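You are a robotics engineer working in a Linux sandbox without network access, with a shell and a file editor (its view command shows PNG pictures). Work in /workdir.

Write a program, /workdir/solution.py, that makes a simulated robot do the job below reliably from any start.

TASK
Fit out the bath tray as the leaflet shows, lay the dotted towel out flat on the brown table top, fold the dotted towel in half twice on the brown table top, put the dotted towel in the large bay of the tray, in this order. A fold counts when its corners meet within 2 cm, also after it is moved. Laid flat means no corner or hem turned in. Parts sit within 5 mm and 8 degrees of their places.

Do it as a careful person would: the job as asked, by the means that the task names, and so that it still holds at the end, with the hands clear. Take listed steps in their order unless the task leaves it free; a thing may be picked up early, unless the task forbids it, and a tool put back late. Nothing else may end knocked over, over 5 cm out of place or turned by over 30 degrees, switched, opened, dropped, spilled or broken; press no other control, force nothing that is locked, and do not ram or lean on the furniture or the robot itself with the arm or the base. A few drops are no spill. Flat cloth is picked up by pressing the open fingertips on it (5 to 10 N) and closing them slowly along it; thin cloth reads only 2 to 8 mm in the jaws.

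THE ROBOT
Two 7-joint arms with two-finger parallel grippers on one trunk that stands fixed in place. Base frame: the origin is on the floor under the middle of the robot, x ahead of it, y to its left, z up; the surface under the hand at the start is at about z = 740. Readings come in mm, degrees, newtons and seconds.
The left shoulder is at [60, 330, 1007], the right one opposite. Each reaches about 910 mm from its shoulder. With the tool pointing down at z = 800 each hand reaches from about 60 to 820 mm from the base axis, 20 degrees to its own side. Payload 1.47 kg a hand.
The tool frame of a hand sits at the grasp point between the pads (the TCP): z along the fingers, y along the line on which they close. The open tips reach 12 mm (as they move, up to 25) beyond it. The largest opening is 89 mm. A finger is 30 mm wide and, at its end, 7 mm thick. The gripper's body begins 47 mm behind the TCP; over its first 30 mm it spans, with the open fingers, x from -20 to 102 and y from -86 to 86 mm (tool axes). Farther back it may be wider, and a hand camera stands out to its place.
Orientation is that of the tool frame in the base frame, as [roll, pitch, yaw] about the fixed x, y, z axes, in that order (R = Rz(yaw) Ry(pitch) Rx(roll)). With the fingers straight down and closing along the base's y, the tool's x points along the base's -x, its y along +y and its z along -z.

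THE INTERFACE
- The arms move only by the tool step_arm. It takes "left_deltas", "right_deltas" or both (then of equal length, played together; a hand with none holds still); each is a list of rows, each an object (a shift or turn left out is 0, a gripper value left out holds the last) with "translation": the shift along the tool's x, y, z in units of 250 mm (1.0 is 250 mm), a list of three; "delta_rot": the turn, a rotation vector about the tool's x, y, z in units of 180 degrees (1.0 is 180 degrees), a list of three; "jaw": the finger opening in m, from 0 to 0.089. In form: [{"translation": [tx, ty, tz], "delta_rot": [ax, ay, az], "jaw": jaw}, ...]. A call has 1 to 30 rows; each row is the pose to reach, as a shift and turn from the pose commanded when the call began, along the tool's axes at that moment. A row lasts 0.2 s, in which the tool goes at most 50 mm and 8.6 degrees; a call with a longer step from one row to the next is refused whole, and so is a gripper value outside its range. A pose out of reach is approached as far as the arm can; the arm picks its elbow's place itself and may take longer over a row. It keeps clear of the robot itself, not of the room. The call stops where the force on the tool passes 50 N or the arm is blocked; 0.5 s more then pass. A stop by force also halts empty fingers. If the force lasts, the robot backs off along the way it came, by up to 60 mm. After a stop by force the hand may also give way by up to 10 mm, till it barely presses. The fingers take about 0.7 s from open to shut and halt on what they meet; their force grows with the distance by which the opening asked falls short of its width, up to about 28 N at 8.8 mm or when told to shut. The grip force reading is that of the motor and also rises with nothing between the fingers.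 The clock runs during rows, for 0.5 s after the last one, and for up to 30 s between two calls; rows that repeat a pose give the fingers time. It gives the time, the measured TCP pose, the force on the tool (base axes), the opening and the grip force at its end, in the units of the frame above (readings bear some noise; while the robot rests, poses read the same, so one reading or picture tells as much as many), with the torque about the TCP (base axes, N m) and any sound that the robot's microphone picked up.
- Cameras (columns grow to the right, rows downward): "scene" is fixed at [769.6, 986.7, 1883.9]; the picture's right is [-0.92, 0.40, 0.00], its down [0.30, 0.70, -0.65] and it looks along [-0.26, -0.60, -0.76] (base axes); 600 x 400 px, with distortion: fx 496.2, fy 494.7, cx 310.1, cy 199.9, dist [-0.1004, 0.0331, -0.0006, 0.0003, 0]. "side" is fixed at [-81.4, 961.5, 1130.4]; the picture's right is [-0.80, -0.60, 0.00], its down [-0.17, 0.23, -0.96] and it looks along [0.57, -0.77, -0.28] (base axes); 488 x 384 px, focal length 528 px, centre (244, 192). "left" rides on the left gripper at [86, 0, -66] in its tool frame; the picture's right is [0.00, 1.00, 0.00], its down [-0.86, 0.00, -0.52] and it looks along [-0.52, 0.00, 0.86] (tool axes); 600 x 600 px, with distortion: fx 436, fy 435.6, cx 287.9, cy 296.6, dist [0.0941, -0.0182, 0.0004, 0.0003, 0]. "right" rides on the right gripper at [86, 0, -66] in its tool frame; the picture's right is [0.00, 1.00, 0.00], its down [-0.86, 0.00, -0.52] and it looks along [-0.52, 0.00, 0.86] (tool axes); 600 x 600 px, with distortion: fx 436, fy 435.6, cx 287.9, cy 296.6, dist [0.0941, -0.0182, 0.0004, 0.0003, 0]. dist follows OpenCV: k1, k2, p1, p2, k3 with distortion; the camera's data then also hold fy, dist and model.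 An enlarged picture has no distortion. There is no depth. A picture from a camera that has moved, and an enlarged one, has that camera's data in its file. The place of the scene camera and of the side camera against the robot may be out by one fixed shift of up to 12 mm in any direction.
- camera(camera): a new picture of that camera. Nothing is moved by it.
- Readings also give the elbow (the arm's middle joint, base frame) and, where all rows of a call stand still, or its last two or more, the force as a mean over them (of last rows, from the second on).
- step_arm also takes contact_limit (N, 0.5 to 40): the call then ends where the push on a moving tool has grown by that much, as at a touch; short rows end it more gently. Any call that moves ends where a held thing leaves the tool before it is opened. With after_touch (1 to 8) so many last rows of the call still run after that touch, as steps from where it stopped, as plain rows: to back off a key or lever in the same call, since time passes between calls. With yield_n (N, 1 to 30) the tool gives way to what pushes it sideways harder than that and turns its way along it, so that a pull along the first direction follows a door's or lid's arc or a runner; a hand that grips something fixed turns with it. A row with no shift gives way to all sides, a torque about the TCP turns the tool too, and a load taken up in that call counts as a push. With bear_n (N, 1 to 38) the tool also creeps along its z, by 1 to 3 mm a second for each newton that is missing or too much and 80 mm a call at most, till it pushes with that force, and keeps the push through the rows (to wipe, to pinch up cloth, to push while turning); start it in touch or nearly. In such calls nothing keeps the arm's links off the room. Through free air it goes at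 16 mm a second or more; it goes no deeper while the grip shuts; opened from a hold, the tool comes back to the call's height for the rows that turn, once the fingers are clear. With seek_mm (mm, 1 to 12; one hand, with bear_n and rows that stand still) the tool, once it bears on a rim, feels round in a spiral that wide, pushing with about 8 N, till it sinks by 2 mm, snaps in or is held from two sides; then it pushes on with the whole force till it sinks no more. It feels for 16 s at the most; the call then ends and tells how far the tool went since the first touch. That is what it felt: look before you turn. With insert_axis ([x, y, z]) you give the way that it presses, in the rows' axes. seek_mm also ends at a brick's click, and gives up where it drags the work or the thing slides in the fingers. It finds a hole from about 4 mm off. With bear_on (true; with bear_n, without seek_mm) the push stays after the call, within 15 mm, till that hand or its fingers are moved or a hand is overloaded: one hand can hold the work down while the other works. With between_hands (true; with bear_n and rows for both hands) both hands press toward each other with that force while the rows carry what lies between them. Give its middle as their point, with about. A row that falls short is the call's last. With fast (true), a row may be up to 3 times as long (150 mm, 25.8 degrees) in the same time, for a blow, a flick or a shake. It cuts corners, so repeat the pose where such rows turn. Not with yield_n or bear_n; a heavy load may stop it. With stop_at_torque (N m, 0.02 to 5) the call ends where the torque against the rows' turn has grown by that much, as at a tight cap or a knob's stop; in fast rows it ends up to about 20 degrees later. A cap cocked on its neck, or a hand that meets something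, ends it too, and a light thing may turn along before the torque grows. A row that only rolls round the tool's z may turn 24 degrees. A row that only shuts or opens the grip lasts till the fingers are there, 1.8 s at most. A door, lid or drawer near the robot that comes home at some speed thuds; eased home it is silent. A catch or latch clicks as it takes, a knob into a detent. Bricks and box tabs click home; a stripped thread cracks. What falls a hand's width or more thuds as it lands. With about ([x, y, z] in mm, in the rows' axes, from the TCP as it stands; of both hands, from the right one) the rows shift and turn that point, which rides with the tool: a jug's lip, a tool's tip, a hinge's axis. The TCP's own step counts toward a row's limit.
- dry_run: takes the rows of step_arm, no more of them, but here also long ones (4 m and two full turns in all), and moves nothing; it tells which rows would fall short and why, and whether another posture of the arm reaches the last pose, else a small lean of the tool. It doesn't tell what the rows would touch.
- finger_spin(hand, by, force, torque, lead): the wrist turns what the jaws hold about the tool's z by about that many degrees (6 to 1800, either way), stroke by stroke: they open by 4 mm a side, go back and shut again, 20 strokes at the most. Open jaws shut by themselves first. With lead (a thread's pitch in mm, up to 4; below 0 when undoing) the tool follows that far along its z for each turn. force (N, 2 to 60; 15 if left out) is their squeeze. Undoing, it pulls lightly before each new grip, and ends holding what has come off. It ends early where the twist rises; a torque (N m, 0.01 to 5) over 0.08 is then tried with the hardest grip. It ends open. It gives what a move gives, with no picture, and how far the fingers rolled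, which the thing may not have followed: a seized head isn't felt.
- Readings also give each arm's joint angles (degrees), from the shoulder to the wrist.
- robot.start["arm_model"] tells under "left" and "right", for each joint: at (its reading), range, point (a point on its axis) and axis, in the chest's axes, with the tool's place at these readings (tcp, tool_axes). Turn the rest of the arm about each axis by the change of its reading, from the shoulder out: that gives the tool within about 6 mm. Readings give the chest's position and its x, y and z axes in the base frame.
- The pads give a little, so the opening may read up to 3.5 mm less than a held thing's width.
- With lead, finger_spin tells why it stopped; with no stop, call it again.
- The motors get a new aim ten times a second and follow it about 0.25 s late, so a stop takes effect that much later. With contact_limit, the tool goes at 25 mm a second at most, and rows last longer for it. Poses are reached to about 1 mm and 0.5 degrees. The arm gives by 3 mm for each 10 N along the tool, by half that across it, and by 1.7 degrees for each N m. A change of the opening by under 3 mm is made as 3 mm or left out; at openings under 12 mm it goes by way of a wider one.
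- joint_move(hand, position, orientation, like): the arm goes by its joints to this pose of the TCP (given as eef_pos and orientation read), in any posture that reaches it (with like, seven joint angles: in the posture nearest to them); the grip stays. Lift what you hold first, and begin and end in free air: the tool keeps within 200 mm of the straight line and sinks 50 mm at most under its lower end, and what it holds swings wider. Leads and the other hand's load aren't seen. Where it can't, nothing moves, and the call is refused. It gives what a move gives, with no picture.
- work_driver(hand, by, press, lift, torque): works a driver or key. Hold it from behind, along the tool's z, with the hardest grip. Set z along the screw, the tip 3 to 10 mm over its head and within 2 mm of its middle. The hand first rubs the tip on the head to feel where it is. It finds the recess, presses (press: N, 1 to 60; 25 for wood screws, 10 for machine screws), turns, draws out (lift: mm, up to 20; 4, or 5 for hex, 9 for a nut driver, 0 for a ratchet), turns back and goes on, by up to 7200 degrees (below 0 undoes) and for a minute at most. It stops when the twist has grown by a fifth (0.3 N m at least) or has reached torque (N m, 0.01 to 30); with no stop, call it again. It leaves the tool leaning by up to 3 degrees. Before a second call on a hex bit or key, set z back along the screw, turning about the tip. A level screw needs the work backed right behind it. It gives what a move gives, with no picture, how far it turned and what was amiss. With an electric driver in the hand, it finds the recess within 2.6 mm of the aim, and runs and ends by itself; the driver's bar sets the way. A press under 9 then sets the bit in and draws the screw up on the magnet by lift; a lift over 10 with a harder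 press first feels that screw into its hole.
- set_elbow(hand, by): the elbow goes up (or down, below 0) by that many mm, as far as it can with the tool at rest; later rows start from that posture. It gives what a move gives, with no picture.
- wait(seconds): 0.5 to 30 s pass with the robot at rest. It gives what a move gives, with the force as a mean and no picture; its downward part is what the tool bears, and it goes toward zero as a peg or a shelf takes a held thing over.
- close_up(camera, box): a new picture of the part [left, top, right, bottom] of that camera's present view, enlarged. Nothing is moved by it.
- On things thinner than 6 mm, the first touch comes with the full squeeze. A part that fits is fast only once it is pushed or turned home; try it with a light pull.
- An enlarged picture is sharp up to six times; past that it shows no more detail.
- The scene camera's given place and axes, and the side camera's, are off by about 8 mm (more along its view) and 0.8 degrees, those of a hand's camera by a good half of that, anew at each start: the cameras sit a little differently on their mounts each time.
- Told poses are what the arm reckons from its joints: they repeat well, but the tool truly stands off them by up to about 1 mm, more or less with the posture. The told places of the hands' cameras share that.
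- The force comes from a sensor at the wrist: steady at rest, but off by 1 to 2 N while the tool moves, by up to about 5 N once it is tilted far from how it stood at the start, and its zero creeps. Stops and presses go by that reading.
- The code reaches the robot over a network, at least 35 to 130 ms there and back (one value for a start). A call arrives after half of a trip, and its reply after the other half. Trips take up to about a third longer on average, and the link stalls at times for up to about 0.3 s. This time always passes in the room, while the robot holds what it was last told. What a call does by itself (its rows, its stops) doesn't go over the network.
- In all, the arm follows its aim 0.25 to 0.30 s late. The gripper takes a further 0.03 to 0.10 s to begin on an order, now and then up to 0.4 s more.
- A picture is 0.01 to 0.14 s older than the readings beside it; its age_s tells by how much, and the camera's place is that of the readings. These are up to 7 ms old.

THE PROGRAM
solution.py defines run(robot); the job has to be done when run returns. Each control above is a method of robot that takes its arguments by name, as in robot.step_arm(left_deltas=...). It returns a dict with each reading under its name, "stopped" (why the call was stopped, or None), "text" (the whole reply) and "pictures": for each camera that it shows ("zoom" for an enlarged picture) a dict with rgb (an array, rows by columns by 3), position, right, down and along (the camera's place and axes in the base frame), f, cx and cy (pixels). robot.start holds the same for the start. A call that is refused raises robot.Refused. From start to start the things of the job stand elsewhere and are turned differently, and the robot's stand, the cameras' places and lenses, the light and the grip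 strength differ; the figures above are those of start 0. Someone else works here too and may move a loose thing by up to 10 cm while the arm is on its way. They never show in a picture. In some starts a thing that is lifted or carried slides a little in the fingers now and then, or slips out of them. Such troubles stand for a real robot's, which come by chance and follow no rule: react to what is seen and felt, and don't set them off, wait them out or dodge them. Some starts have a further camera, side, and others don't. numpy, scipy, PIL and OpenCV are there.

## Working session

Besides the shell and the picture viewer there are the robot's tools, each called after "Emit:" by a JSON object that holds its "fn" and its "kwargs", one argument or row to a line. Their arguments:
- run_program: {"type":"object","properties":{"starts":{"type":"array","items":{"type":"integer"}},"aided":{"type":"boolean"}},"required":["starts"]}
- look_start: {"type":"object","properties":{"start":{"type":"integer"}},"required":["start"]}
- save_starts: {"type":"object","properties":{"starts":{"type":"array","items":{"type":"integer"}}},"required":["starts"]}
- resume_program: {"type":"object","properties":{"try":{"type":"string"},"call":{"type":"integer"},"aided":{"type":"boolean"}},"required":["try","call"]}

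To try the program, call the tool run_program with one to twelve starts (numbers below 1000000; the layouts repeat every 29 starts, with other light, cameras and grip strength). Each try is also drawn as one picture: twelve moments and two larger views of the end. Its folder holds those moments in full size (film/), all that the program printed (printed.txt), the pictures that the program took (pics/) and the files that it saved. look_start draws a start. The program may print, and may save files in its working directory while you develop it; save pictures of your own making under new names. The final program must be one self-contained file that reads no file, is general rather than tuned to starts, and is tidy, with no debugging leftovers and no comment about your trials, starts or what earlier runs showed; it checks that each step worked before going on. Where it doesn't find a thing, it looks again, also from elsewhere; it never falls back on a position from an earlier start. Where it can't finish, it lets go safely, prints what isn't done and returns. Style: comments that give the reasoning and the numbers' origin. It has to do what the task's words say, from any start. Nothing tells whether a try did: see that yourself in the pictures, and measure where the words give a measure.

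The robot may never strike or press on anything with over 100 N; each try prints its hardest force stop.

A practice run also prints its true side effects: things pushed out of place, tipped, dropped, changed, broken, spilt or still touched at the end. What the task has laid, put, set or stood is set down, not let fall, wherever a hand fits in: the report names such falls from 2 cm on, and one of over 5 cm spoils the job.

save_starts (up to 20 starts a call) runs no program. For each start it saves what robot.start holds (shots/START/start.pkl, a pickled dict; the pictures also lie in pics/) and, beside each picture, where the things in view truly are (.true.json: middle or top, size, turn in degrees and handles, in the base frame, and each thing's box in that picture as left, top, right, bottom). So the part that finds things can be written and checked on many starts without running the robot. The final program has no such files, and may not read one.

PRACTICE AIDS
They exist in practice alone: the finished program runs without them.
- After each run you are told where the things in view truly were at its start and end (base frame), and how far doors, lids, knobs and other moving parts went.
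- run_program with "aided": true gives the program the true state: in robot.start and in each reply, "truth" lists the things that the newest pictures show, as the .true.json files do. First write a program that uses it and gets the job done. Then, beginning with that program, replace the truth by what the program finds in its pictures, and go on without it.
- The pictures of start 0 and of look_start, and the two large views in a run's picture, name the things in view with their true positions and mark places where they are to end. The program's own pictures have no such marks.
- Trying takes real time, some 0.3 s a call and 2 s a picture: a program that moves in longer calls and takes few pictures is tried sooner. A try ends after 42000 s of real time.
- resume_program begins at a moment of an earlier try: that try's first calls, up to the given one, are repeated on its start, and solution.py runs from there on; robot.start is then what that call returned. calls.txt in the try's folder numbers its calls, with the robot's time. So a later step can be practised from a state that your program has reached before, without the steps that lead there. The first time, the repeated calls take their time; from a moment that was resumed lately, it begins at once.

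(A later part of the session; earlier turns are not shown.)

```bash
cd /workdir && cat src/e_cell.py
```

```text
# ---------------------------------------------------------------------------------------------
# What stands where, and how to move and look among it
# ---------------------------------------------------------------------------------------------

PARTS = (SOAP, DISH, GREEN, ORANGE, PLAIN, STAND)   # easiest first: each one found is masked out
SHOULDERS = grid([135], [*range(-330, -200, 30), *range(210, 331, 30)], range(950, 1071, 30))
PLATE = grid(range(30, 151, 10), range(-330, 331, 10), [TABLE])  # on which the arms stand

# Camera places and forward leans from which the hands see the table, well above the leaflet.
LOOKOUTS = {'left': [((520, 330, 1220), 20), ((420, 480, 1180), 20), ((740, 420, 1200), 26),
                     ((700, 160, 1200), 26)],
            'right': [((520, -330, 1220), 20), ((720, -200, 1200), 32)]}
MORE_LOOKOUTS = {'left': [((560, 560, 1150), 20), ((430, 120, 1150), 20), ((760, 300, 1120), 42)],
                 'right': [((500, -60, 1150), 20), ((620, -440, 1150), 26)]}


def camera_pose(hand, eye, heading, lean):
    """The pose that puts the hand's camera at `eye`."""
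    pose = np.array([*eye, heading, *lean], float)
    return in_range(hand, shifted(pose, -tool_axes(pose) @ LENS))


def hand_blocks(opening):
    """Blocks round the fingertips, fingers, knuckles, body, camera and wrist (tool axes)."""
    tip, half = tip_length(opening), opening / 2
    return np.array([[(-15, -half - 12, tip - 40), (15, half + 12, tip)],
                     [(-18, -half - 24, tip - 55), (18, half + 24, tip - 40)],
                     [(-18, -half - 42, -110), (18, half + 42, tip - 55)],
                     [(-25, -55, -110), (40, 55, -47)],
                     [(40, -27, -110), (108, 27, -47)],
                     [(-48, -48, -300), (60, 48, -110)]])


def hand_parts(pose, opening):
    """Points all over each of those blocks."""
    return [pose[:3] + grid(*np.linspace(low, high, 6).T) @ tool_axes(pose).T
            for low, high in hand_blocks(opening)]


def clearance(pose, opening, points, floor=True):
    """The least gap between the hand and these points, or between its body and the table."""
    axes, blocks = tool_axes(pose), hand_blocks(opening)
    local = (points - pose[:3]) @ axes
    outside = np.maximum(blocks[:, :1] - local, local - blocks[:, 1:])
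    lowest = pose[2] + (blocks[1:] * axes[2]).min(1).sum(1).min()
    return min(norm(np.maximum(outside, 0)).min(initial=500), lowest - TABLE * floor)


class Cell(Arms):
    """The robot with its picture of the table."""

    def __init__(self, robot):
        super().__init__(robot)
        self.cameras = {hand: Camera() for hand in SIDE}
        self.things = {}                    # by shape, as last seen
        self.loads = {}                     # by hand: the part it holds, in the tool's axes
        self.lost = {}                      # by shape: where a missing part last was
        self.leaflet = self.walls = np.empty((0, 3))
        self.heap = np.empty((0, 3))        # points over the crumpled towel
        self.table_edge = None

    # Moving ------------------------------------------------------------------------------------

    def obstacles(self, *but):
        skins = [thing.skin for shape, thing in self.things.items() if shape not in but]
        return np.vstack([SHOULDERS, self.leaflet, self.walls, *skins])

    def hand_parts(self, hand):
        return hand_parts(self.pose(hand), self.opening(hand))

    def load_at(self, hand, pose):
        load, axes = self.loads[hand], tool_axes(pose)
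        return Thing(load.shape, pose[:3] + axes @ load.centre, axes @ load.axes)

    def routes(self, hand, start, goal):
        """Ways from one pose to another: straight, then ever higher and farther round.

        With a load, round is better than over: what slips from low down mostly stays standing.
        """
        yield [goal]
        detours = ((0, 0), (-100, 0), (-50, 120), (-200, 0), (-50, 250), (80, 120), (100, 0))
        dislike = 5 if hand in self.loads else 0.5
        ways = sorted(itertools.product(detours, (0, 20, 45, 90, 150)),
                      key=lambda way: norm(way[0]) + dislike * way[1])
        for (ahead, aside), rise in ways:
            height = max(start[2], goal[2]) + rise
            first, last = lifted_to(start, height), lifted_to(goal, height)
            middle = (first[:3] + last[:3]) / 2 + [ahead, SIDE[hand] * aside, 0]
            detour = [np.array([*middle, *end[3:]]) for end in (first, last)] if ahead else []
            yield [shifted((start + goal) / 2, [ahead, SIDE[hand] * aside, rise]), goal]
            yield [first, *detour, last, goal]
            if detour:
                yield [*detour, goal]

    def travel(self, hand, goal, opening=None):
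        """Go through free air, by the first route that keeps the hand and its load clear."""
        self.mind_elbow(hand)
        points = np.vstack([self.obstacles(), *self.hand_parts(OTHER[hand])])
        tree, heap = cKDTree(points), cKDTree(self.heap)
        widest = max(self.opening(hand), opening or 0)

        def gap(pose):
            if not 2 < spare_reach(hand, pose) < 518 or abs(wrist_roll(hand, pose)) > 175:
                return -50.0
            # If need be, the towel may be brushed.
            gaps = [clearance(pose, widest, points), clearance(pose, widest, self.heap) + 2]
            if hand in self.loads:
                load = self.load_at(hand, pose)
                gaps += [tree.query(load.skin)[0].min(), heap.query(load.skin)[0].min() + 2,
                         load.skin[:, 2].min() - TABLE,
                         load.centre[0] - self.table_edge]      # never over the floor
            return min(gaps)

        start = self.pose(hand)
        ends = [(end[:3], max(gap(end) - 2, 1)) for end in (start, goal)]

        def room(pose):
            """The share of the wanted gap; that is 16, but less close to a cramped end."""
            return gap(pose) / min(16, *(had + norm(pose[:3] - end) / 10 for end, had in ends))

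        best = (0, None)
        for route in self.routes(hand, start, goal):
            poses = [pose for a, b in zip([start, *route], route)
                     for pose in np.linspace(a, b, int(abs(b - a).max() / 20) + 2)[1:]]
            shares = list(itertools.takewhile(lambda share: share > best[0], map(room, poses)))
            if len(shares) == len(poses):
                best = (min(shares), route)
            if best[0] >= 1:
                break
        if best[1] is None:
            raise Trouble(f'there is no clear way for the {hand} hand')
        self.move({hand: best[1]}, opening=opening)

    def park(self, hand):
        """Wait out on the arm's own side, out of the other hand's way and sight."""
        tray = self.things[TRAY].centre[1]
        place = at_height((380, tray - 140) if hand == 'right' else
                          (min(self.table_edge + 60, 380), max(tray + 890, 540)), 1020)
        if norm(place - self.place(hand)) > 20:
            roll = np.clip(wrist_roll(hand, self.pose(hand)), -120, 120)
            heading = angle_of(place - shoulder(hand)) + SIDE[hand] * (180 + roll)
            self.travel(hand, np.array([*place, heading, 0, 0]), OPEN)
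            if abs(self.readings[hand + '_joint angles'][2]) > 25:      # the upper arm is twisted
                with contextlib.suppress(Trouble):
                    self.by_joints(hand, self.pose(hand))

    # Looking -----------------------------------------------------------------------------------

    def look(self, hand):
        camera = self.cameras[hand]
        picture = self.call('camera', camera=hand)['pictures'][hand]
        view = View(picture, camera, self.place(hand), self.axes(hand), self.opening(hand))
        if camera.table_tones is None:
            # The upper half of the first view is mostly table, and what lies on it is paler.
            pixels = tones(blur(view.rgb[:300], 2)).reshape(-1, 3)
            camera.table_tones = np.median(pixels[pixels[:, 2] < np.quantile(pixels[:, 2], 0.7)], 0)
        return view

    def look_from(self, hand, eye, lean):
        self.travel(hand, camera_pose(hand, eye, 180, (lean, 0)), OPEN)
        return self.look(hand)

    def scan(self, hand, lookouts):
        self.park(OTHER[hand])
        return [self.look_from(hand, *lookout) for lookout in lookouts[hand]]

    def look_at(self, hand, point, distance, heading, slant=31):
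        """View a point from about this heading, `slant` degrees off the vertical."""
        points = np.vstack([self.obstacles(), self.heap, *self.hand_parts(OTHER[hand])])
        changes = grid(np.arange(-180, 180, 15), (0, -15, 15, -30), (0, 60, 120))
        for spin, tip, farther in sorted(changes, key=lambda change: abs(change) @ [1, 2, 0.5]):
            ahead = toward(heading + spin)
            way = toward(slant + tip)
            eye = point - (distance + farther) * np.array([*ahead * way[1], -way[0]])
            pose = camera_pose(hand, eye, heading + spin, ahead * (slant + tip - 31))
            if reachable(hand, pose) and clearance(pose, OPEN, points) > 20:
                self.travel(hand, pose, OPEN)
                return self.look(hand)
        raise Trouble(f'the {hand} hand cannot get a view of {np.round(point)}')

    def covers(self, shape):
        """What may hide part of this shape from a camera above, or be taken for it."""
        known = self.things.get(shape)
        top = known.skin[:, 2].max() if known else TABLE
        others = [thing.skin for thing in self.things.values() if thing.shape not in (shape, TRAY)]
        others += [self.things[TRAY].world(wall) for wall in TRAY_WALLS]
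        loads = [self.load_at(hand, self.pose(hand)).skin for hand in self.loads]
        pictured = [] if known else [self.leaflet]
        return [skin for skin in others if skin[:, 2].max() > top + 3] + loads + pictured

    def recheck(self, view, shape):
        """Update a thing from this view, as it may have been moved; tells if it was found.

        The tray's many parallel edges also match a little way off, so its place is kept while
        it still fits there.
        """
        known, covers = self.things[shape], self.covers(shape)
        if shape is TRAY:
            thing = confirm(view, known, 2, covers, STILL, 0.3)
            if is_sure(thing, 1.3):
                return True
        else:
            thing = confirm(view, known, 15, covers)
        if not is_sure(thing, 1.6):
            guess, step = known, 2.5 if shape is TRAY else 1.3
            for radius in (130, 40):
                guess = search(view, guess, radius, min(known.period / 2, 45), step, covers)
            guess = confirm(view, guess, 8, covers)
            thing = best_of([thing, guess]) if is_sure(guess) else thing
        if not is_sure(thing, 0.4 if norm(thing.centre - known.centre) < 4 else 1):
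            return False
        for part in list(self.things.values()):
            if shape is TRAY and part.sunk:
                self.things[part.shape] = part.riding(known, thing)
        self.things[shape] = thing
        return True

    def view_tray(self, heading=165):
        """A fresh picture of the narrow bays from end to end, which also updates the tray."""
        self.park('left')
        for distance in (290, 420):
            view = self.look_at('right', self.things[TRAY].world([10, 75, 35]), distance, heading)
            if self.recheck(view, TRAY):
                return view
        raise Trouble('the tray is no longer where it was')

    def matches(self, views, shape, rests):
        """Likely places of a missing part anywhere on the table, the best first."""
        guesses = [Thing.on_table(shape, (self.table_edge + 330, 100), rest) for rest in rests]
        found = [seek(view, guess, np.array([330, 680]), self.covers(shape))
                 for view, guess in itertools.product(views, guesses)]
        return sorted((each for each in found if is_sure(each, 0.7)), key=lambda each: -each.score)

    def examine(self, shape, place):
        """Look for a missing part near this place; tells if it was found.

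        One picture fits several ways of resting, but only the true one fits from all sides.
        """
        hand = 'left' if place[1] > 0 else 'right'
        self.park(OTHER[hand])
        views = self.circle_over(hand, at_height(place, TABLE + 20), 310)
        covers = self.covers(shape)
        in_tray = (abs(self.things[TRAY].local(place)) < TRAY.size / 2)[:2].all()
        on_towel = norm((self.heap - place)[:, :2]).min(initial=99) < 30
        lifts = (0, 6, 14, 24) if on_towel else (0, 6) if in_tray else [0]
        found = []
        for view, rest, lift in itertools.product(views[::2], shape.rests, lifts):
            thing = seek(view, Thing.on_table(shape, place, rest).moved(lift * UP), 120, covers)
            if is_sure(thing, 0.6):
                thing.score = np.mean([confirm(each, thing, 2, covers, STILL).score
                                       for each in views])
                found.append(thing)
        if is_sure(best_of(found), 0.9):
            self.things[shape] = best_of(found)
        return shape in self.things

    def find(self, shape):
        """Look for a missing part where it last was, then all over the table."""
        def places():
            if shape in self.lost:
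                yield self.lost.pop(shape)
            for lookouts in (LOOKOUTS, MORE_LOOKOUTS):
                views = self.scan('right', lookouts) + self.scan('left', lookouts)
                found = self.matches(views, shape, shape.rests)
                for _ in range(3):
                    yield from (each.centre for each in found[:1])
                    found = [each for each in found if norm(each.centre - found[0].centre) > 90]

        for place in places():
            with contextlib.suppress(Trouble):
                if self.examine(shape, place):
                    return
        raise Trouble(f'the {shape.name} was not found')

    def calibrate(self, views, shapes):
        """Find how the camera truly sits on the hand: things stay put while the hand turns.

        Each view is first matched by itself, and at several heights: at a wrong scale, the two
        edges of a wall get mixed up.
        """
        sightings = []
        for view, shape in itertools.product(views, shapes):
            known, covers = self.things[shape], self.covers(shape)
            if Sighting(view, known, 1).share_in_sight > 0.45:
                thing = best_of(confirm(view, known.moved(rise * UP), 35, covers, FLOATING, 0.45)
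                                for rise in ((-14, -7, 0, 7, 14) if shape is TRAY else [0]))
                if is_sure(thing):
                    sightings.append(Sighting(view, thing, 1.2, covers))

        def fitted(chosen):
            camera, things = views[0].camera, {shape: self.things[shape] for shape in shapes}
            camera.mount = np.zeros(6)
            for slack in (10, 2, 0.7, 0.7):
                things = dict(zip(shapes, adjust(chosen, things.values(), RESTING, camera, slack)))
                pairs = [(each.view, things[each.thing.shape]) for each in sightings]
                if slack < 1:
                    chosen = [Sighting(*pair, 1.2, self.covers(pair[1].shape)) for pair in pairs]
            return sum(search(*pair, 1, 0).score for pair in pairs), camera.mount, things

        # Among few matches a wrong one leads the fit astray, so each is also left out in turn.
        fits = [fitted([each for each in sightings if each is not left_out])
                for left_out in [None, *sightings * (2 < len(sightings) < 7)] if sightings]
        if fits:
            _, views[0].camera.mount, things = max(fits, key=lambda fit: fit[0])
            self.things.update(things)

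    def circle_over(self, hand, point, distance):
        """Views of one point from headings that lie far apart."""
        bearing = angle_of(point - shoulder(hand))
        return [self.look_at(hand, point, distance, bearing + SIDE[hand] * (180 + roll))
                for roll in (-140, -70, 10)]

    def straighten(self):
        """Go up to the first lookouts by the joints: elbows up, and the last joints mid-range."""
        self.glide({hand: lifted_to(self.pose(hand), 1100) for hand in SIDE}, opening=OPEN)
        for hand in sorted(SIDE, key=lambda hand: SIDE[hand] * self.place(hand)[1]):
            eye, lean = LOOKOUTS[hand][0]
            self.by_joints(hand, camera_pose(hand, eye, 180, (lean, 0)))

    def survey(self):
        """Find the tray, the table's edge, the leaflet and the parts, and calibrate the cameras."""
        self.straighten()
        views = {hand: [self.look_from(hand, *lookout) for lookout in LOOKOUTS[hand]]
                 for hand in ('right', 'left')}
        self.find_tray(views['right'])
        tray = self.things[TRAY]
        every = views['left'] + views['right']
        self.note_room(every)
        for shape in PARTS:
            part = best_of(self.matches(views['left'], shape, [UPRIGHT]))
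            if is_sure(part):
                self.things[shape] = part

        parts = [shape for shape in PARTS if shape in self.things]
        if parts:
            handy = min((self.things[shape].centre for shape in parts),
                        key=lambda centre: norm(centre[:2] - (480, 330)))
            self.calibrate(views['left'] + self.circle_over('left', handy, 290), parts)
        self.park('left')
        close = self.circle_over('right', tray.world([0, 80, 21]), 215)
        self.calibrate(views['right'] + close, [TRAY])
        self.note_room(every)
        for shape in PARTS:
            if shape not in self.things:
                with contextlib.suppress(Trouble):
                    self.find(shape)

    def note_room(self, views):
        """The room's walls may stand just behind the 690 deep table and close right of the tray."""
        tray = self.things[TRAY]
        self.table_edge = find_table_edge(views, tray)
        back, side, heights = self.table_edge + 700, tray.centre[1] - 370, range(740, 1400, 40)
        self.walls = np.vstack([grid([back], np.arange(side, 800, 40), heights),
                                grid(np.arange(100, back, 40), [side], heights)])
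        self.find_leaflet(views)
        self.note_heap(views)

    def find_tray(self, views):
        more = (self.look_from('right', *lookout) for lookout in MORE_LOOKOUTS['right'])
        for view in itertools.chain(views, more):
            tray = search(view, Thing.on_table(TRAY, view.eye, UPRIGHT), 240, 180, 3)
            self.things[TRAY] = confirm(view, tray, 12)
            if is_sure(confirm(view, tray, 12, freedom=FLOATING)):
                return
        raise Trouble('the tray was not found')

    def find_leaflet(self, views):
        low, high = np.array([self.table_edge, -600]), np.array([self.table_edge + 690, 600])
        more = ([self.look_from(hand, *lookout) for lookout in MORE_LOOKOUTS[hand]]
                for hand in SIDE)
        for extra in itertools.chain([[]], more):
            views += extra
            leaflet = find_leaflet(views, low, high, [self.things[TRAY].skin])
            if leaflet is not None:
                self.leaflet = leaflet
                return
        raise Trouble('the leaflet was not found')

    def note_heap(self, views):
        """Mark where the crumpled towel lies: it rises to some 70 mm in its middle."""
        votes = 0
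        for view in views:
            plan = Plan(view, (self.table_edge, -600), (1000, 600), TABLE + 15, 1.5, [self.leaflet])
            votes = votes + plan.seen * (dotted_ground(plan) - 0.45)
        count, labels, stats, _ = cv2.connectedComponentsWithStats((votes > 0).astype(np.uint8))
        if count > 1:
            towel = labels == 1 + stats[1:, cv2.CC_STAT_AREA].argmax()
            towel = cv2.morphologyEx(towel.astype(np.uint8), cv2.MORPH_CLOSE, disc(14))
            depth = cv2.distanceTransform(cv2.dilate(towel, disc(3)), cv2.DIST_L2, 3)[::7, ::7]
            heights = TABLE + np.minimum(10 + 1.5 * plan.step * depth, 70)
            self.heap = at_height(plan.xy[::7, ::7], heights)[depth > 0]
```

```bash
cd /workdir && cat src/a_rig.py | sed -n 1,238p; cat src/z_run.py; cat /tmp/t4.py; cat tools/dh.py
```

```text
"""Fit out the bath tray, lay the dotted towel flat, fold it twice and stow it in the tray.

Everything is found with the two hand cameras: the fixed cameras stand anywhere in the room
and are often hidden by the arms. Lengths are in mm, angles in degrees, forces in N, and
places are in the base frame unless a comment says otherwise.
"""
import contextlib
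import itertools

import cv2
import numpy as np
from scipy.optimize import least_squares
from scipy.spatial import cKDTree
from scipy.spatial.transform import Rotation

TABLE = 740.0                       # height of the table top, from the robot's description
SIDE = {'left': 1, 'right': -1}     # sign of y on each arm's own side
OTHER = {'left': 'right', 'right': 'left'}
UP = np.array([0.0, 0.0, 1.0])
OPEN = 89.0                         # the largest finger opening


class Trouble(Exception):
    """A step did not work; the caller looks again and tries anew."""


# A picture that shows nothing of use can also upset the arithmetic of a fit.
TROUBLES = (Trouble, ValueError, cv2.error)


# ---------------------------------------------------------------------------------------------
# Geometry
# ---------------------------------------------------------------------------------------------

def norm(vector):
    return np.linalg.norm(vector, axis=-1)


def unit(vector):
    vector = np.asarray(vector, float)
    return vector / (norm(vector)[..., None] + 1e-12)


def angle_of(vector):
    return np.degrees(np.arctan2(vector[1], vector[0]))


def toward(angle):
    """The level unit vector(s) at this angle from the base's x."""
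    return np.stack([np.cos(np.radians(angle)), np.sin(np.radians(angle))], -1)


def wrap(angle, period=360):
    return (angle + period / 2) % period - period / 2


def turn(vector):
    """Rotation matrix for a rotation vector in degrees."""
    return cv2.Rodrigues(np.radians(np.asarray(vector, float)))[0]


def at_height(xy, z):
    """Level point(s), or the x and y of 3-D ones, put at height z."""
    xy = np.asarray(xy, float)[..., :2]
    return np.concatenate([xy, np.broadcast_to(z, xy.shape[:-1])[..., None]], -1)


def grid(*axes):
    return np.stack(np.meshgrid(*axes, indexing='ij'), -1).reshape(-1, len(axes)).astype(float)


# ---------------------------------------------------------------------------------------------
# The arms
#
# A pose is [x, y, z, heading, lean x, lean y]. The heading is the direction of the tool's -x
# (the way the hand camera looks) with the fingers down; the lean then tips the fingers toward
# the base's x and y. Headings are not wrapped: they follow the last joint through its range.
# ---------------------------------------------------------------------------------------------

def tool_axes(pose):
    return turn([pose[5], -pose[4], 0]) @ turn(UP * pose[3]) @ np.diag([-1.0, 1.0, -1.0])


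def pose_from(place, axes, near):
    """The pose with these tool axes whose heading is within half a turn of `near`."""
    lean = unit(axes[:2, 2]) * np.degrees(np.arccos(np.clip(-axes[2, 2], -1, 1)))
    heading = angle_of(-turn([-lean[1], lean[0], 0]) @ axes[:, 0])
    return np.array([*place, near + wrap(heading - near), *lean])


def shifted(pose, shift):
    return np.array([*(np.asarray(pose[:3]) + shift), *pose[3:]])


def lifted_to(pose, z):
    return np.array([pose[0], pose[1], z, *pose[3:]])


def tip_length(opening):
    """How far the tips reach past the TCP: they swing on 55 mm links, from 12 (open) to 25."""
    return np.sqrt(55 ** 2 - (opening / 2 - 9) ** 2) - 30


def shoulder(hand):
    return np.array([60.0, SIDE[hand] * 330.0, 1007.0])


def wrist_roll(hand, pose):
    """About the last joint's angle; it is 0 with the camera on the side away from the shoulder."""
    return SIDE[hand] * (pose[3] - angle_of(pose[:3] - shoulder(hand))) - 180


def in_range(hand, pose):
    """The same pose, with the heading that lies within the last joint's one turn."""
    pose = np.array(pose, float)
    roll = wrist_roll(hand, pose)
    pose[3] += SIDE[hand] * (wrap(roll) - roll)
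    return pose


def off_the_stops(hand, pose):
    """About the same pose, turned back as far as needed to keep the last joint off its stops."""
    roll = wrist_roll(hand, pose)
    return pose + np.eye(6)[3] * SIDE[hand] * (np.clip(roll, -158, 158) - roll)


def spare_reach(hand, pose):
    """How much farther the arm could stretch.

    From arm_model: the wrist's centre lies 247 behind the TCP and 76 to the shoulder's side of
    the tool's axis, and upper arm and forearm are 649 long together.
    """
    along = tool_axes(pose)[:, 2]
    back = shoulder(hand) - (pose[:3] - 247 * along)
    return 649 - norm(back - 76 * unit(back - along * (back @ along)))


def reachable(hand, pose):
    """Neither stretched out nor folded up, and 10 degrees short of the last joint's stops."""
    return 5 < spare_reach(hand, pose) < 505 and abs(wrist_roll(hand, pose)) < 165


class Arms:
    """Moves the hands through poses and keeps the latest readings."""

    def __init__(self, robot):
        self.robot = robot
        self.readings = robot.start

    def call(self, control, **arguments):
        try:
            reply = getattr(self.robot, control)(**arguments)
        except self.robot.Refused as refusal:
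            raise Trouble(f'{control} was refused: {refusal}') from refusal
        if 'left_eef_pos' in reply:
            self.readings = reply
        return reply

    def place(self, hand):
        return np.array(self.readings[hand + '_eef_pos'])

    def axes(self, hand):
        angles = self.readings[hand + '_orientation']
        return Rotation.from_euler('xyz', angles, degrees=True).as_matrix()

    def opening(self, hand):
        return self.readings[hand + '_gripper_width']

    def force(self, hand):
        return np.array(self.readings[hand + '_contact_force'])

    def pose(self, hand):
        roll = self.readings[hand + '_joint angles'][6]
        near = angle_of(self.place(hand) - shoulder(hand)) + SIDE[hand] * (180 + roll)
        return pose_from(self.place(hand), self.axes(hand), near)

    def row(self, hand, pose, opening):
        axes = self.axes(hand)
        spin = Rotation.from_matrix(axes.T @ tool_axes(pose)).as_rotvec() / np.pi
        row = {'translation': ((pose[:3] - self.place(hand)) @ axes / 250).tolist(),
               'delta_rot': spin.tolist()}
        if opening is not None:
            row['jaw'] = float(opening) / 1000
        return row

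    def play(self, paths, openings, **options):
        """Run one pose a row, 30 rows a call; gives the reason if the robot stopped early."""
        for first in range(0, len(openings), 30):
            part = slice(first, first + 30)
            rows = {hand + '_deltas': [self.row(hand, *aim)
                                       for aim in zip(path[part], openings[part])]
                    for hand, path in paths.items()}
            stopped = self.call('step_arm', **rows, **options)['stopped']
            if stopped:
                return stopped
        return None

    def glide(self, ways, step=45.0, opening=None, **options):
        """Move each hand in straight lines through its poses, the hands keeping in step.

        A row may go 50 mm and 8.6 degrees; the rest is room for the gap between the measured
        and the commanded pose.
        """
        ways = {hand: np.vstack([self.pose(hand), way]) for hand, way in ways.items()}
        legs = np.diff(list(ways.values()), axis=1)
        counts = np.maximum(norm(legs[..., :3]) / step,
                            (abs(legs[..., 3]) + norm(legs[..., 4:])) / 7.7).max(0)
        marks = np.concatenate([[0], np.cumsum(np.floor(counts) + 1)])
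        ticks = np.arange(1, marks[-1] + 1)
        paths = {hand: np.stack([np.interp(ticks, marks, column) for column in way.T], 1)
                 for hand, way in ways.items()}
        return self.play(paths, [opening] * len(ticks), **options)

    def move(self, ways, **options):
        """Glide, and insist on arriving."""
        stopped = self.glide(ways, **options)
        if stopped:
            raise Trouble(f'the move was stopped: {stopped}')
        for hand, way in ways.items():
            if norm(np.atleast_2d(way)[-1, :3] - self.place(hand)) > 12:
                raise Trouble(f'the {hand} hand fell short')

    def by_joints(self, hand, pose):
        """Go to a pose, or stay at it, with the elbow upright over the shoulder."""
        angles = Rotation.from_matrix(tool_axes(pose)).as_euler('xyz', degrees=True)
        bearing = -SIDE[hand] * angle_of(pose[:3] - shoulder(hand))
        self.call('joint_move', hand=hand, position=pose[:3].tolist(), orientation=angles.tolist(),
                  like=[float(bearing), -20, 0, 110, 0, 70, float(wrist_roll(hand, pose))])

    def mind_elbow(self, hand):
        """As the hand turns, its elbow drifts sideways and down, toward whatever stands there."""
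        aside = toward(angle_of(self.place(hand) - shoulder(hand)) + 90)
        if abs((self.readings[hand + '_elbow'] - shoulder(hand))[:2] @ aside) > 120:
            with contextlib.suppress(Trouble):
                self.call('set_elbow', hand=hand, by=300)

    def grip(self, opening, *hands):
        self.call('step_arm', **{hand + '_deltas': [{'jaw': opening / 1000}] for hand in hands})


def run(robot):
    cell = Cell(robot)
    for _ in range(3):
        try:
            cell.survey()
            break
        except TROUBLES as trouble:
            print(f'Trying again: {trouble}.')
    else:
        print('Not done: the table could not be surveyed, so nothing was touched.')
        return
    for shape in Fitter(cell).fit_out():
        print(f'Not done: the {shape.name} is not in its place.')
    if not Folder(cell).run():
        print('Not done: the towel does not lie folded in the large bay.')
exec(open('/workdir/tools/vload.py').read())
import re,ast
items=[]
for d in sorted(glob.glob('/workdir/runs/04[3-7]_*')+glob.glob('/workdir/runs/038_*')):
    st=None
    for l in open(d+'/log.txt'):
        s=l.split('] ',1)[-1].strip()
        if re.match(r'> (fold|spread|unfold|smooth)( |$)',s): st=None; fresh=re.match(r'> fold( |$)',s) is not None
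        if s.startswith('> fold_again') and fresh: st='strip'; fresh=False
        if s.startswith('> stow'): st='packet'
        if s.startswith('> inspect'): st='bay'
        if s.startswith('TOP') and st:
            items.append((os.path.basename(d),int(re.search(r'view(\d+)',s).group(1)),st)); st=None
pickle.dump(items,open('/tmp/items.pkl','wb'))
for r,n,st in items:
    if st!=sys.argv[1]: continue
    try: v=view_of(r,n)
    except Exception: continue
    C=np.array(v.raw['dotted towel']['own_corners'],float); cen=np.array(v.raw['dotted towel']['centre'][:2])
    top={'strip':TABLE+5,'packet':TABLE+9,'bay':TABLE+15}[st]
    cl=Cloth(v,cen,330,top); fr=cl.frame(); cs=cl.corners()
    o=f'{r[:3]}:{r[9:]}:{n} {cl.sides().round().astype(int)}'
    for k in ((0,1) if st=='strip' else (min(range(4),key=lambda k:norm(fr[k].place-np.median(C[:,:2],0))),)):
        f=fr[k].place; near=np.argsort(norm(C[:,:2]-f))[:2 if st=='strip' else 4]; near=near[np.argsort(-C[near,2])]
        gap=max(norm(C[i]-C[j]) for i in near for j in near)
        o+=f' || gap{gap:.0f} m{fr[k].missing:.0f} true '+' '.join(f'{p[0]:.0f},{p[1]:.0f}' for p in C[near,:2]-f)+' seen '+' '.join(f'{(c.place-f)[0]:.0f},{(c.place-f)[1]:.0f}({c.score:.2f})' for c in cs if norm(c.place-f)<60)
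    print(o)
#!/usr/bin/env python3
"""dh.py RUN [from to]: compact digest of the towel phase"""
import sys,re,ast,numpy as np
L=open(f'/workdir/runs/{sys.argv[1]}/log.txt').read().split('\n'); a,b=(int(k) for k in (sys.argv[2:4] or (0,9999)))
V=0; on=False; out=[]; line=''
def C(l):
    m=re.search(r'(\[\[-?\d+,-?\d+,\d+\],.*?\]\])',l); return np.array(ast.literal_eval(m.group(1))) if m else None
def cs(c): return '|'.join(f'{p[0]},{p[1]}'+(f'^{p[2]-740}' if abs(p[2]-743)>6 else '') for p in c)
for l in L:
    m=re.match(r'\[(\d+) \d+s (\d+)r\] +(.*)',l)
    if not m: continue
    n,t,s=int(m.group(1)),m.group(2),m.group(3)
    if s.startswith('ROOM'): on=True; line=s
    if not on or not a<=n<=b: continue
    if s.startswith('TOP'):
        out.append(line); g=re.search(r'view(\d+) area ([\d.]+)',s); ar=float(g.group(2))
        line=f'[{n}] v{g.group(1)} {ar:.2f} '+(cs(C(s))+' '+re.search(r'sides (\S+ blunt \S+)',s).group(1).replace('blunt ','') if ar>.85 or V else '')
    elif re.match(r'> (spread|smooth)',s): V=0
    elif re.match(r'> (fold_again|stow|inspect)',s): V=1; line+=' >'+s.split()[1]
    elif re.match(r'> (fold|iron|draw_out|lay_open|unfold|swivel|slide)( |$)',s): line+=' >'+s.split()[1]
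    elif s.startswith('> take_by'): line+=' >faces'+''.join(re.findall(r' l(\d+)',s))
    elif s.startswith('> take ') : line+=' >take'+''.join(re.findall(r'<(C|p)',s))
    elif s.startswith('STRETCHED'): line+=' S'+s.split()[1].split('.')[0]
    elif s.startswith('Trying'): line+=' !!'+s[14:70]
    elif 'passed its limit' in s: line+=' !!F'+re.search(r'at (\d+) N',s).group(1)
    elif s.startswith('stray'): line+=' stray'+s.split()[1]
    elif s.startswith('PEEK held'): line+=' held '+cs(C(s))
    elif s.startswith('side') and V and 'side' not in line: line+=' side '+cs(C(s))
    V=globals().get('V',0)
print('\n'.join(out+[line]))
```

```bash
cd /workdir && python3 /tmp/t4.py packet; python3 /tmp/t4.py bay; ls runs | grep 047; python3 tools/dh.py 047_start292 | tail -12; grep -n "fell short" -B6 runs/047_start292/log.txt | head -40 | cut -c1-330
```

```text
038:232:78 [172 159 193 224] || gap235 m3 true 184,142 26,6 -4,1 -5,22 seen -0,3(0.99)
038:232:79 [147 183 194 225] || gap234 m3 true 19,6 177,139 -9,-2 -2,22 seen 
038:236:78 [163 170 219 206] || gap137 m20 true 101,108 26,29 4,14 13,36 seen 33,38(0.80) 7,57(0.72)
038:236:79 [160 170 224 205] || gap133 m21 true 94,114 23,34 11,41 5,20 seen 
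038:237:81 [171 169 186 189] || gap56 m24 true 16,43 36,-1 -9,32 1,26 seen 12,58(0.84) 41,12(0.63)
038:237:82 [163 164 188 188] || gap58 m22 true 5,43 29,-2 -7,26 -13,32 seen 3,59(0.81) 35,25(0.62)
038:240:80 [159 161 210 200] || gap33 m0 true 1,-1 12,1 6,30 7,24 seen -0,-3(0.91) 3,36(0.72) 37,31(0.71) 21,-4(0.64)
038:240:81 [144 164 215 197] || gap35 m6 true 3,4 -7,-0 -0,34 -0,30 seen -2,28(0.63) 37,-0(0.69) 53,16(0.64) 20,30(0.62)
038:240:82 [130 165 216 198] || gap34 m4 true -4,5 -12,2 -3,35 -3,31 seen -8,7(0.67) 38,15(0.70) -2,39(0.69)
038:240:83 [119 163 218 200] || gap35 m3 true -8,6 -17,4 -3,36 -1,35 seen -2,56(0.76) 27,16(0.68) -2,35(0.66)
038:245:88 [161 158 214 213] || gap27 m6 true -1,12 3,34 7,10 10,22 seen -2,8(1.00) -3,45(0.74)
038:245:89 [159 158 215 212] || gap29 m10 true -6,10 4,36 6,10 12,23 seen -3,12(0.98) -1,48(0.80)
043:240:23 [159 158 210 200] || gap21 m4 true 3,-8 -1,-21 -1,-6 0,-21 seen -1,-0(0.90) -5,-38(0.67)
044:240:23 [158 165 202 204] || gap14 m2 true 1,-5 0,-1 6,2 5,2 seen -1,-1(1.00) -4,-39(0.64)
044:240:24 [203 202 158 165] || gap16 m2 true -4,-1 1,-0 4,-6 4,-5 seen -1,1(1.00) -39,5(0.62)
045:240:23 [157 166 202 206] || gap21 m6 true 5,-9 6,2 6,2 6,2 seen 1,-1(0.91) -3,-38(0.70) -2,-59(0.66) 39,9(0.64)
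045:240:24 [203 204 157 166] || gap19 m5 true -6,-6 3,-8 2,-8 2,-7 seen -0,-2(0.93) -38,4(0.66)
046:240:651 [160 157 202 196] || gap30 m1 true 3,-20 -5,-1 17,-0 1,-2 seen 1,-16(0.94)
046:240:652 [196 203 160 157] || gap35 m0 true -25,-5 -1,3 0,-15 -2,-2 seen -15,-1(0.97)
047:270:135 [165 152 200 204] || gap25 m3 true 5,-1 1,-9 0,-6 0,-20 seen -1,-4(0.99) -5,-52(0.66)
047:270:136 [203 202 164 154] || gap24 m3 true -9,-3 -2,-6 -7,-1 -21,0 seen -3,1(0.99) -26,6(0.63) -52,6(0.63)
047:271:113 [164 159 211 205] || gap48 m3 true 1,-30 41,-17 5,-16 2,3 seen -3,-24(0.87) 16,-6(0.63)
047:271:114 [206 210 164 159] || gap41 m3 true -30,1 -13,-34 -16,-3 2,-0 seen -22,3(0.90) -43,5(0.64) -2,-30(0.74)
047:272:255 [163 156 201 204] || gap153 m4 true 6,-3 1,2 -3,1 121,-89 seen -1,-15(0.76) 26,6(0.63) 6,-59(0.65) 3,-38(0.63)
047:272:256 [204 199 158 154] || gap154 m3 true 1,-7 2,1 -1,5 -24,-147 seen -0,-3(0.85) 18,-20(0.71) -48,-29(0.68)
047:272:257 [204 198 161 156] || gap155 m2 true 4,-18 1,3 2,-2 -87,-124 seen 5,-16(0.81) 7,-50(0.66) -57,-14(0.66) -37,-17(0.64)
047:288:145 [160 156 204 196] || gap172 m2 true 6,-18 73,-155 6,-5 -0,-0 seen -2,-28(0.92) 49,-10(0.69)
047:288:146 [202 203 160 156] || gap165 m2 true -15,-9 -125,-106 -4,-5 0,1 seen -26,-5(0.91) 11,-55(0.79)
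047:288:147 [203 202 160 156] || gap165 m2 true -16,-6 -145,-77 -5,-4 -0,1 seen -35,2(0.73) -1,-57(0.80) -21,-46(0.63)
038:232:86 [191 169 227 232] || gap254 m19 true 110,-245 -6,-21 30,-6 8,-32 seen -4,-21(1.00)
038:236:86 [188 223 150 173] || gap144 m17 true 101,-121 29,-35 30,-20 14,-6 seen 34,1(0.71)
038:236:87 [194 225 153 173] || gap150 m18 true 30,-36 113,-121 31,-22 16,-6 seen 35,2(0.71)
038:236:88 [194 225 156 174] || gap152 m19 true 29,-39 116,-121 30,-29 14,-8 seen 36,-1(0.73) -5,-29(0.66)
038:236:89 [192 225 156 175] || gap152 m18 true 29,-39 119,-118 29,-30 14,-8 seen 36,-1(0.71)
038:237:89 [183 188 174 150] || gap46 m26 true 27,-30 20,-18 0,-38 30,-3 seen 5,-39(0.69)
038:245:96 [177 143 155 172] || gap27 m5 true 8,5 31,2 8,-1 27,1 seen 6,5(1.00)
043:240:27 [157 165 201 166] || gap22 m6 true -2,-4 -6,-3 -18,-11 -22,-7 seen 0,-5(0.91) -37,-2(0.63)
044:240:28 [191 201 162 160] || gap32 m11 true 4,-12 12,-0 16,2 24,8 seen 2,-11(1.00) 52,-3(0.68) 25,-4(0.70)
045:240:28 [203 209 166 158] || gap25 m6 true 6,-8 1,-6 5,-2 17,8 seen 2,-7(1.00) 53,3(0.68) 25,1(0.68)
046:240:664 [204 208 168 159] || gap27 m7 true 6,-14 3,-3 -1,-8 17,6 seen 4,-14(0.98) 24,-4(0.68) 52,-6(0.69)
047:270:140 [301 311 134 121] || gap108 m19 true 79,124 79,25 83,103 -7,60 seen 48,-5(0.72)
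047:270:141 [390 366 155 124] || gap117 m1 true -264,-54 -166,1 -159,-20 -192,-103 seen -51,9(0.64) 2,2(1.00) -22,5(0.64)
047:270:143 [291 332 148 119] || gap114 m62 true 44,60 118,121 84,12 125,100 seen 
047:271:118 [215 225 161 161] || gap61 m8 true 24,-20 4,-4 21,-7 63,11 seen 6,-6(0.97) 60,4(0.63)
047:272:261 [217 219 158 160] || gap158 m0 true 115,-106 0,2 2,1 37,-7 seen -1,2(1.00) 22,5(0.66) 49,5(0.64)
047:288:151 [210 206 161 156] || gap191 m3 true 5,-6 1,-14 178,-73 -3,-12 seen 1,-0(1.00) 57,2(0.62)
047_start270
047_start271
047_start272
047_start274
047_start277
047_start283
047_start287
047_start288
047_start290
047_start292
047_start293
047_start295
[886] v130 0.91 242,496|516,463^18|503,87^27|266,103 [284,298,412,408] [16,1,3,3] >iron
[895] v131 0.91 242,496|516,463^18|503,87^27|266,104 [282,298,409,407] [14,1,3,4] >iron
[904] v132 0.91 242,496|516,463^18|503,87^27|267,105 [281,297,408,408] [13,1,2,3] >takepp S346
[929] v135 1.01 535,466|228,451|235,43|530,84 [320,322,413,404] [4,8,19,5] >iron >iron
[940] v136 1.02 521,484|211,467|222,59|521,96 [319,324,415,410] [4,7,15,4] >iron
[947] v137 1.02 521,484|211,467|222,59|524,91^21 [319,323,415,408] [4,7,11,4] >takepp S349
[974] v140 1.00 223,489|525,462^12|532,79|222,80 [315,325,414,396] [6,4,3,11] >iron >unfold
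[980] v141 0.99 223,489|531,470^16|532,79|222,80 [309,308,415,396] [4,3,1,0] >takep >draw_out
[998] v143 0.40  >takep >draw_out
[1015] v145 0.49  >takepC S367
[1044] v148 0.80 
[1047] v149 0.80  >takepC !!F52 S364
678-[376 776s 1512r]   . step_ l2 [210.0,452.4,855.5,225.0,0.3,0.3] F[0.8,0.1,0.8] w0.0 g23 q[-3,-70,-43,175,-42,73,39]
679-[377 777s 1515r]   . set_e l0 [210.3,452.5,855.4,225.0,-0.1,0.2] F[0.7,0.2,1.1] w0.0 g23 q[-35,-57,-5,178,-5,59,10]
680-[378 779s 1519r]   . step_ l6 [176.3,470.4,850.3,225.0,31.9,-31.9] F[0.4,1.0,-1.1] w88.7 g0 q[-37,-39,-59,167,3,66,-37]
681-[379 779s 1520r]   look left view67
682-[379 779s 1520r]   side [165.8,474.9] [0.0,-5.9] [[164,469,729],[478,509,753],[535,105,741],[249,74,741]]
683-[380 781s 1523r]   . step_ l15 [182.4,458.6,756.5,225.0,31.8,-31.8] F[-0.1,0.7,-1.2] w88.7 g0 q[0,-22,-93,170,15,43,-56]
684:[380 781s 1523r] Trying again: the left hand fell short.
--
706-[395 806s 1562r]   . step_ l6 [215.2,451.4,782.5,224.9,-6.4,-4.7] F[0.5,0.1,1.4] w0.0 g23 q[-33,-27,-7,176,-5,39,11]
707-[396 807s 1564r]   . step_ l2 [216.7,452.1,856.3,224.9,-6.3,-4.6] F[0.6,0.2,1.3] w0.0 g23 q[-33,-44,-6,170,-4,61,11]
708-[397 809s 1567r]   . step_ l7 [175.7,464.0,850.9,225.4,32.1,-31.7] F[-0.2,0.5,-1.6] w88.7 g0 q[-40,-40,-56,168,3,66,-37]
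709-[398 809s 1568r]   look left view70
710-[398 809s 1569r]   side [165.8,476.7] [0.0,1.5] [[165,471,731],[478,509,753],[535,105,741],[249,74,741]]
711-[399 811s 1571r]   . step_ l15 [183.8,458.9,754.2,224.8,31.6,-31.9] F[0.2,0.8,-1.2] w88.7 g0 q[3,-20,-94,169,18,43,-58]
712:[399 811s 1571r] Trying again: the left hand fell short.
--
732-[412 832s 1606r]   . step_ l6 [213.7,453.3,782.3,225.0,-5.9,-4.0] F[0.6,0.1,1.2] w0.0 g22 q[-34,-28,-6,177,-5,38,10]
733-[413 834s 1608r]   . step_ l2 [213.6,453.3,856.8,225.1,-5.4,-4.3] F[0.7,-0.2,1.4] w0.0 g23 q[-34,-46,-5,171,-4,61,10]
734-[414 836s 1612r]   . step_ l7 [176.7,467.1,850.4,225.0,31.8,-31.9] F[-0.2,0.5,-1.2] w88.4 g0 q[-39,-39,-56,168,4,66,-38]
735-[415 836s 1613r]   look left view72
736-[415 836s 1613r]   side [165.8,480.7] [0.0,3.6] [[165,475,730],[479,510,753],[533,107,741],[246,77,741]]
737-[416 838s 1617r]   . step_ l15 [186.4,459.2,750.2,224.9,31.8,-32.0] F[-0.2,0.8,-1.2] w88.4 g0 q[8,-19,-98,169,21,42,-60]
738:[416 838s 1617r] Trying again: the left hand fell short.
--
943-[552 1129s 2489r]   . step_ l2 [211.3,436.2,856.6,224.8,-2.1,-0.3] F[0.7,0.1,1.9] w0.0 g23 q[7,-74,-46,174,-45,80,47]
944-[553 1130s 2490r]   . set_e l0 [211.3,435.5,856.9,224.7,-2.3,-0.3] F[0.8,-0.5,1.5] w0.0 g23 q[-19,-59,-18,177,-18,64,24]
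945-[554 1132s 2491r]   . step_ l7 [176.0,453.1,849.2,225.5,32.5,-31.5] F[0.1,0.8,-0.9] w88.7 g0 q[-32,-58,-71,170,-16,69,-20]
946-[555 1132s 2492r]   look left view90
947-[555 1132s 2492r]   side [165.8,468.5] [0.0,5.7] [[482,518,750],[180,462,729],[240,59,741],[534,116,762]]
948-[556 1134s 2493r]   . step_ l15 [177.1,456.9,783.6,224.8,31.5,-31.8] F[0.2,0.9,-1.1] w88.7 g0 q[-17,-46,-91,170,-22,52,-27]
949:[556 1134s 2493r] Trying again: the left hand fell short.
--
972-[572 1161s 2518r]   . step_ l6 [213.3,443.1,782.7,224.8,-6.4,-4.3] F[1.0,0.0,1.8] w0.0 g20 q[-32,-29,-6,178,-5,40,12]
973-[573 1162s 2519r]   . step_ l2 [213.2,443.2,857.7,224.9,-6.6,-4.5] F[1.1,0.1,1.4] w0.0 g21 q[-32,-46,-5,171,-4,63,12]
974-[574 1164s 2520r]   . step_ l7 [176.5,457.7,849.8,225.5,32.1,-31.8] F[0.4,0.7,-0.5] w88.7 g0 q[-40,-42,-56,170,2,66,-36]
975-[575 1164s 2521r]   look left view93
976-[575 1164s 2521r]   side [165.8,471.7] [0.0,4.0] [[479,521,750],[178,464,727],[238,62,741],[532,118,762]]
977-[576 1166s 2523r]   . step_ l15 [178.8,458.4,760.7,224.8,31.6,-31.9] F[0.2,0.7,-0.7] w88.7 g0 q[-5,-21,-89,170,15,44,-56]
978:[576 1166s 2523r] Trying again: the left hand fell short.
--
```

```bash
cd /workdir && for r in 044_start240 045_start240 046_start240 047_start271 047_start288 047_start270; do echo == $r; awk '/> stow/{f=1} f' runs/$r/log.txt | grep -E "PEEK|TOP|side \[|> take_by" | cut -c1-200 | sed 's/ open .*//' | head -9; done; ls runs/045_start240 runs/046_start240 | head -60
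```

```text
== 044_start240
[104 804s 618r] TOP view23 area 0.260 [[422,54,753],[421,58,743],[427,61,743],[426,61,741]]
[113 830s 670r] TOP view24 area 0.260 [[615,81,754],[620,82,743],[623,76,743],[623,77,741]]
[116 837s 676r] > take_by_faces [<pt 418,74 a-45 s1.00 f1.0>] [right:S[<pt 358,-5 a2 s1.00 f1.0>,-1] l45 b35] 747.6
[123 855s 718r]   side [357.3,71.4] [0.0,-2.2] [[552,81,753],[557,81,743],[560,75,743],[561,76,741]]
[126 863s 760r] PEEK held [[543,81,753],[549,82,743],[552,76,743],[553,76,741]] {right:[394,-6,744]}
[135 880s 900r] TOP view28 area 0.248 [[520,-244,747],[512,-250,751],[508,-252,752],[500,-264,762]]
== 045_start240
[104 810s 643r] TOP view23 area 0.263 [[423,52,759],[424,63,745],[424,63,743],[424,63,741]]
[113 833s 682r] TOP view24 area 0.263 [[610,78,758],[619,76,745],[618,76,743],[618,77,741]]
[116 841s 689r] > take_by_faces [<pt 413,70 a-45 s1.00 f1.0>] [right:S[<pt 366,-9 a3 s1.00 f1.0>,-1] l45 b26] 747.6
[123 858s 722r]   side [362.3,68.3] [0.0,-1.9] [[557,76,757],[566,74,745],[566,74,743],[566,74,741]]
[126 865s 747r] PEEK held [[553,76,758],[564,74,745],[565,73,743],[565,74,741]] {right:[392,-9,743]}
[134 884s 832r] TOP view28 area 0.263 [[492,-256,747],[480,-266,751],[476,-270,752],[481,-272,762]]
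== 046_start240
[1882 5970s 9864r] TOP view651 area 0.257 [[408,34,765],[422,54,750],[400,53,750],[406,52,741]]
[1891 5995s 9905r] TOP view652 area 0.257 [[590,76,767],[615,66,751],[614,84,751],[613,79,741]]
[1894 6003s 9912r] > take_by_faces [<pt 412,74 a-45 s1.00 f1.0>] [right:S[<pt 368,-6 a2 s1.00 f1.0>,-1] l45 b24] 747.6
[1901 6021s 9937r]   side [360.9,71.5] [0.0,-2.1] [[537,75,766],[562,66,751],[560,83,751],[560,78,741]]
[1905 6030s 9968r] PEEK way 0 [[[-24,-3,26],[2,-12,10],[0,5,10]],[556,77,741]] [422,-4,799]
[1907 6031s 9979r] PEEK way 1 [[[-5,0,24],[9,-11,2],[2,3,3]],[513,77,741]] [468,-2,890]
[1909 6033s 9992r] PEEK way 2 [[[57,25,13],[22,23,-5],[13,14,-10]],[479,48,874]] [518,0,1046]
[1913 6036s 10010r] PEEK way 3 [[[51,31,13],[20,23,-4],[12,14,-10]],[379,-289,872]] [420,-336,1044]
[1917 6038s 10020r] PEEK way 4 [[[53,17,11],[28,20,-4],[14,12,-9]],[389,-282,763]] [422,-336,936]
== 047_start271
[637 1329s 2892r] TOP view113 area 0.267 [[318,47,761],[278,34,768],[279,67,741],[282,48,751]]
[647 1360s 2931r] TOP view114 area 0.267 [[461,11,757],[444,46,766],[476,45,741],[458,42,749]]
[652 1372s 2940r] > take_by_faces [<pt 264,41 a-45 s1.00 f1.0>] [right:S[<pt 218,-41 a2 s1.00 f1.0>,-1] l35 b22] 747.6
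[659 1389s 2962r]   side [215.0,44.6] [0.0,3.4] [[410,12,757],[393,47,766],[426,45,741],[407,43,750]]
[662 1396s 2986r] PEEK held [[403,12,757],[385,46,767],[421,45,741],[402,43,750]] {right:[239,-35,746]}
[668 1414s 3054r] TOP view118 area 0.281 [[332,-375,752],[371,-344,747],[312,-359,751],[329,-362,751]]
== 047_start288
[801 1811s 4122r] TOP view145 area 0.250 [[365,66,758],[432,-71,755],[359,84,741],[365,79,749]]
[811 1840s 4162r] TOP view146 area 0.254 [[495,96,758],[385,-1,755],[510,106,741],[506,100,747]]
[821 1865s 4193r] TOP view147 area 0.254 [[515,87,758],[386,16,752],[531,94,741],[526,89,747]]
[824 1872s 4199r] > take_by_faces [<pt 330,69 a-45 s1.00 f1.0>] [right:S[<pt 276,-11 a7 s1.00 f1.0>,-1] l45 b18] 747.6
[831 1891s 4235r]   side [264.0,67.7] [0.0,-1.0] [[449,84,758],[318,16,750],[466,91,741],[461,85,748]]
[834 1899s 4263r] PEEK held [[447,82,758],[312,12,750],[464,90,741],[459,84,748]] {right:[295,-8,744]}
[840 1918s 4343r] TOP view151 area 0.262 [[365,-407,747],[546,-468,754],[373,-401,769],[369,-409,758]]
== 047_start270
[785 1694s 4483r] TOP view135 area 0.253 [[447,57,760],[443,49,760],[442,38,745],[442,52,754]]
[794 1721s 4523r] TOP view136 area 0.253 [[619,71,761],[612,74,762],[600,77,747],[614,76,756]]
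[797 1728s 4530r] > take_by_faces [<pt 419,77 a-45 s1.00 f1.0>] [right:S[<pt 364,-5 a1 s1.00 f1.0>,-1] l45 b26] 747.6
[804 1745s 4560r]   side [361.9,76.8] [0.0,0.0] [[560,70,761],[552,73,762],[541,76,746],[555,75,756]]
[807 1753s 4595r] PEEK held [[559,70,762],[550,74,761],[540,76,746],[554,75,756]] {right:[390,-5,743]}
[813 1770s 4672r] TOP view140 area 0.235 [[479,-379,747],[483,-301,747],[479,-280,751],[393,-344,741]]
[820 1784s 4714r] TOP view141 area 0.237 [[488,-377,747],[521,-294,747],[514,-273,752],[416,-328,783]]
[829 1801s 4759r] TOP view143 area 0.219 [[493,-377,747],[534,-289,747],[527,-268,750],[453,-329,771]]
runs/045_start240:
calls.txt
film
film.png
log.txt
pics
printed.txt
solution.py
state.pkl
views
z_126held_side.png
z_17held_side.png
z_25laid_side.png
z_29opened_side.png
z_33out_side.png
z_37let_side.png
z_60held_side.png
z_66laid_side.png
z_70opened_side.png
z_74out_side.png
z_78let_side.png
z_83laid_side.png
z_87opened_side.png
z_91out_side.png
z_95let_side.png

runs/046_start240:
calls.txt
film
film.png
log.txt
pics
printed.txt
solution.py
state.pkl
views
z_1155way_side.png
z_1159way_side.png
z_1163way_side.png
z_1177way_side.png
z_1181way_side.png
z_1185way_side.png
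z_1215way_side.png
z_1219way_side.png
z_1223way_side.png
z_1235way_side.png
z_1239way_side.png
z_1243way_side.png
z_1273way_side.png
z_1277way_side.png
z_1281way_side.png
z_1293way_side.png
z_1297way_side.png
z_1301way_side.png
z_1332way_side.png
z_1336way_side.png
z_1340way_side.png
z_1352way_side.png
z_1356way_side.png
z_1360way_side.png
```

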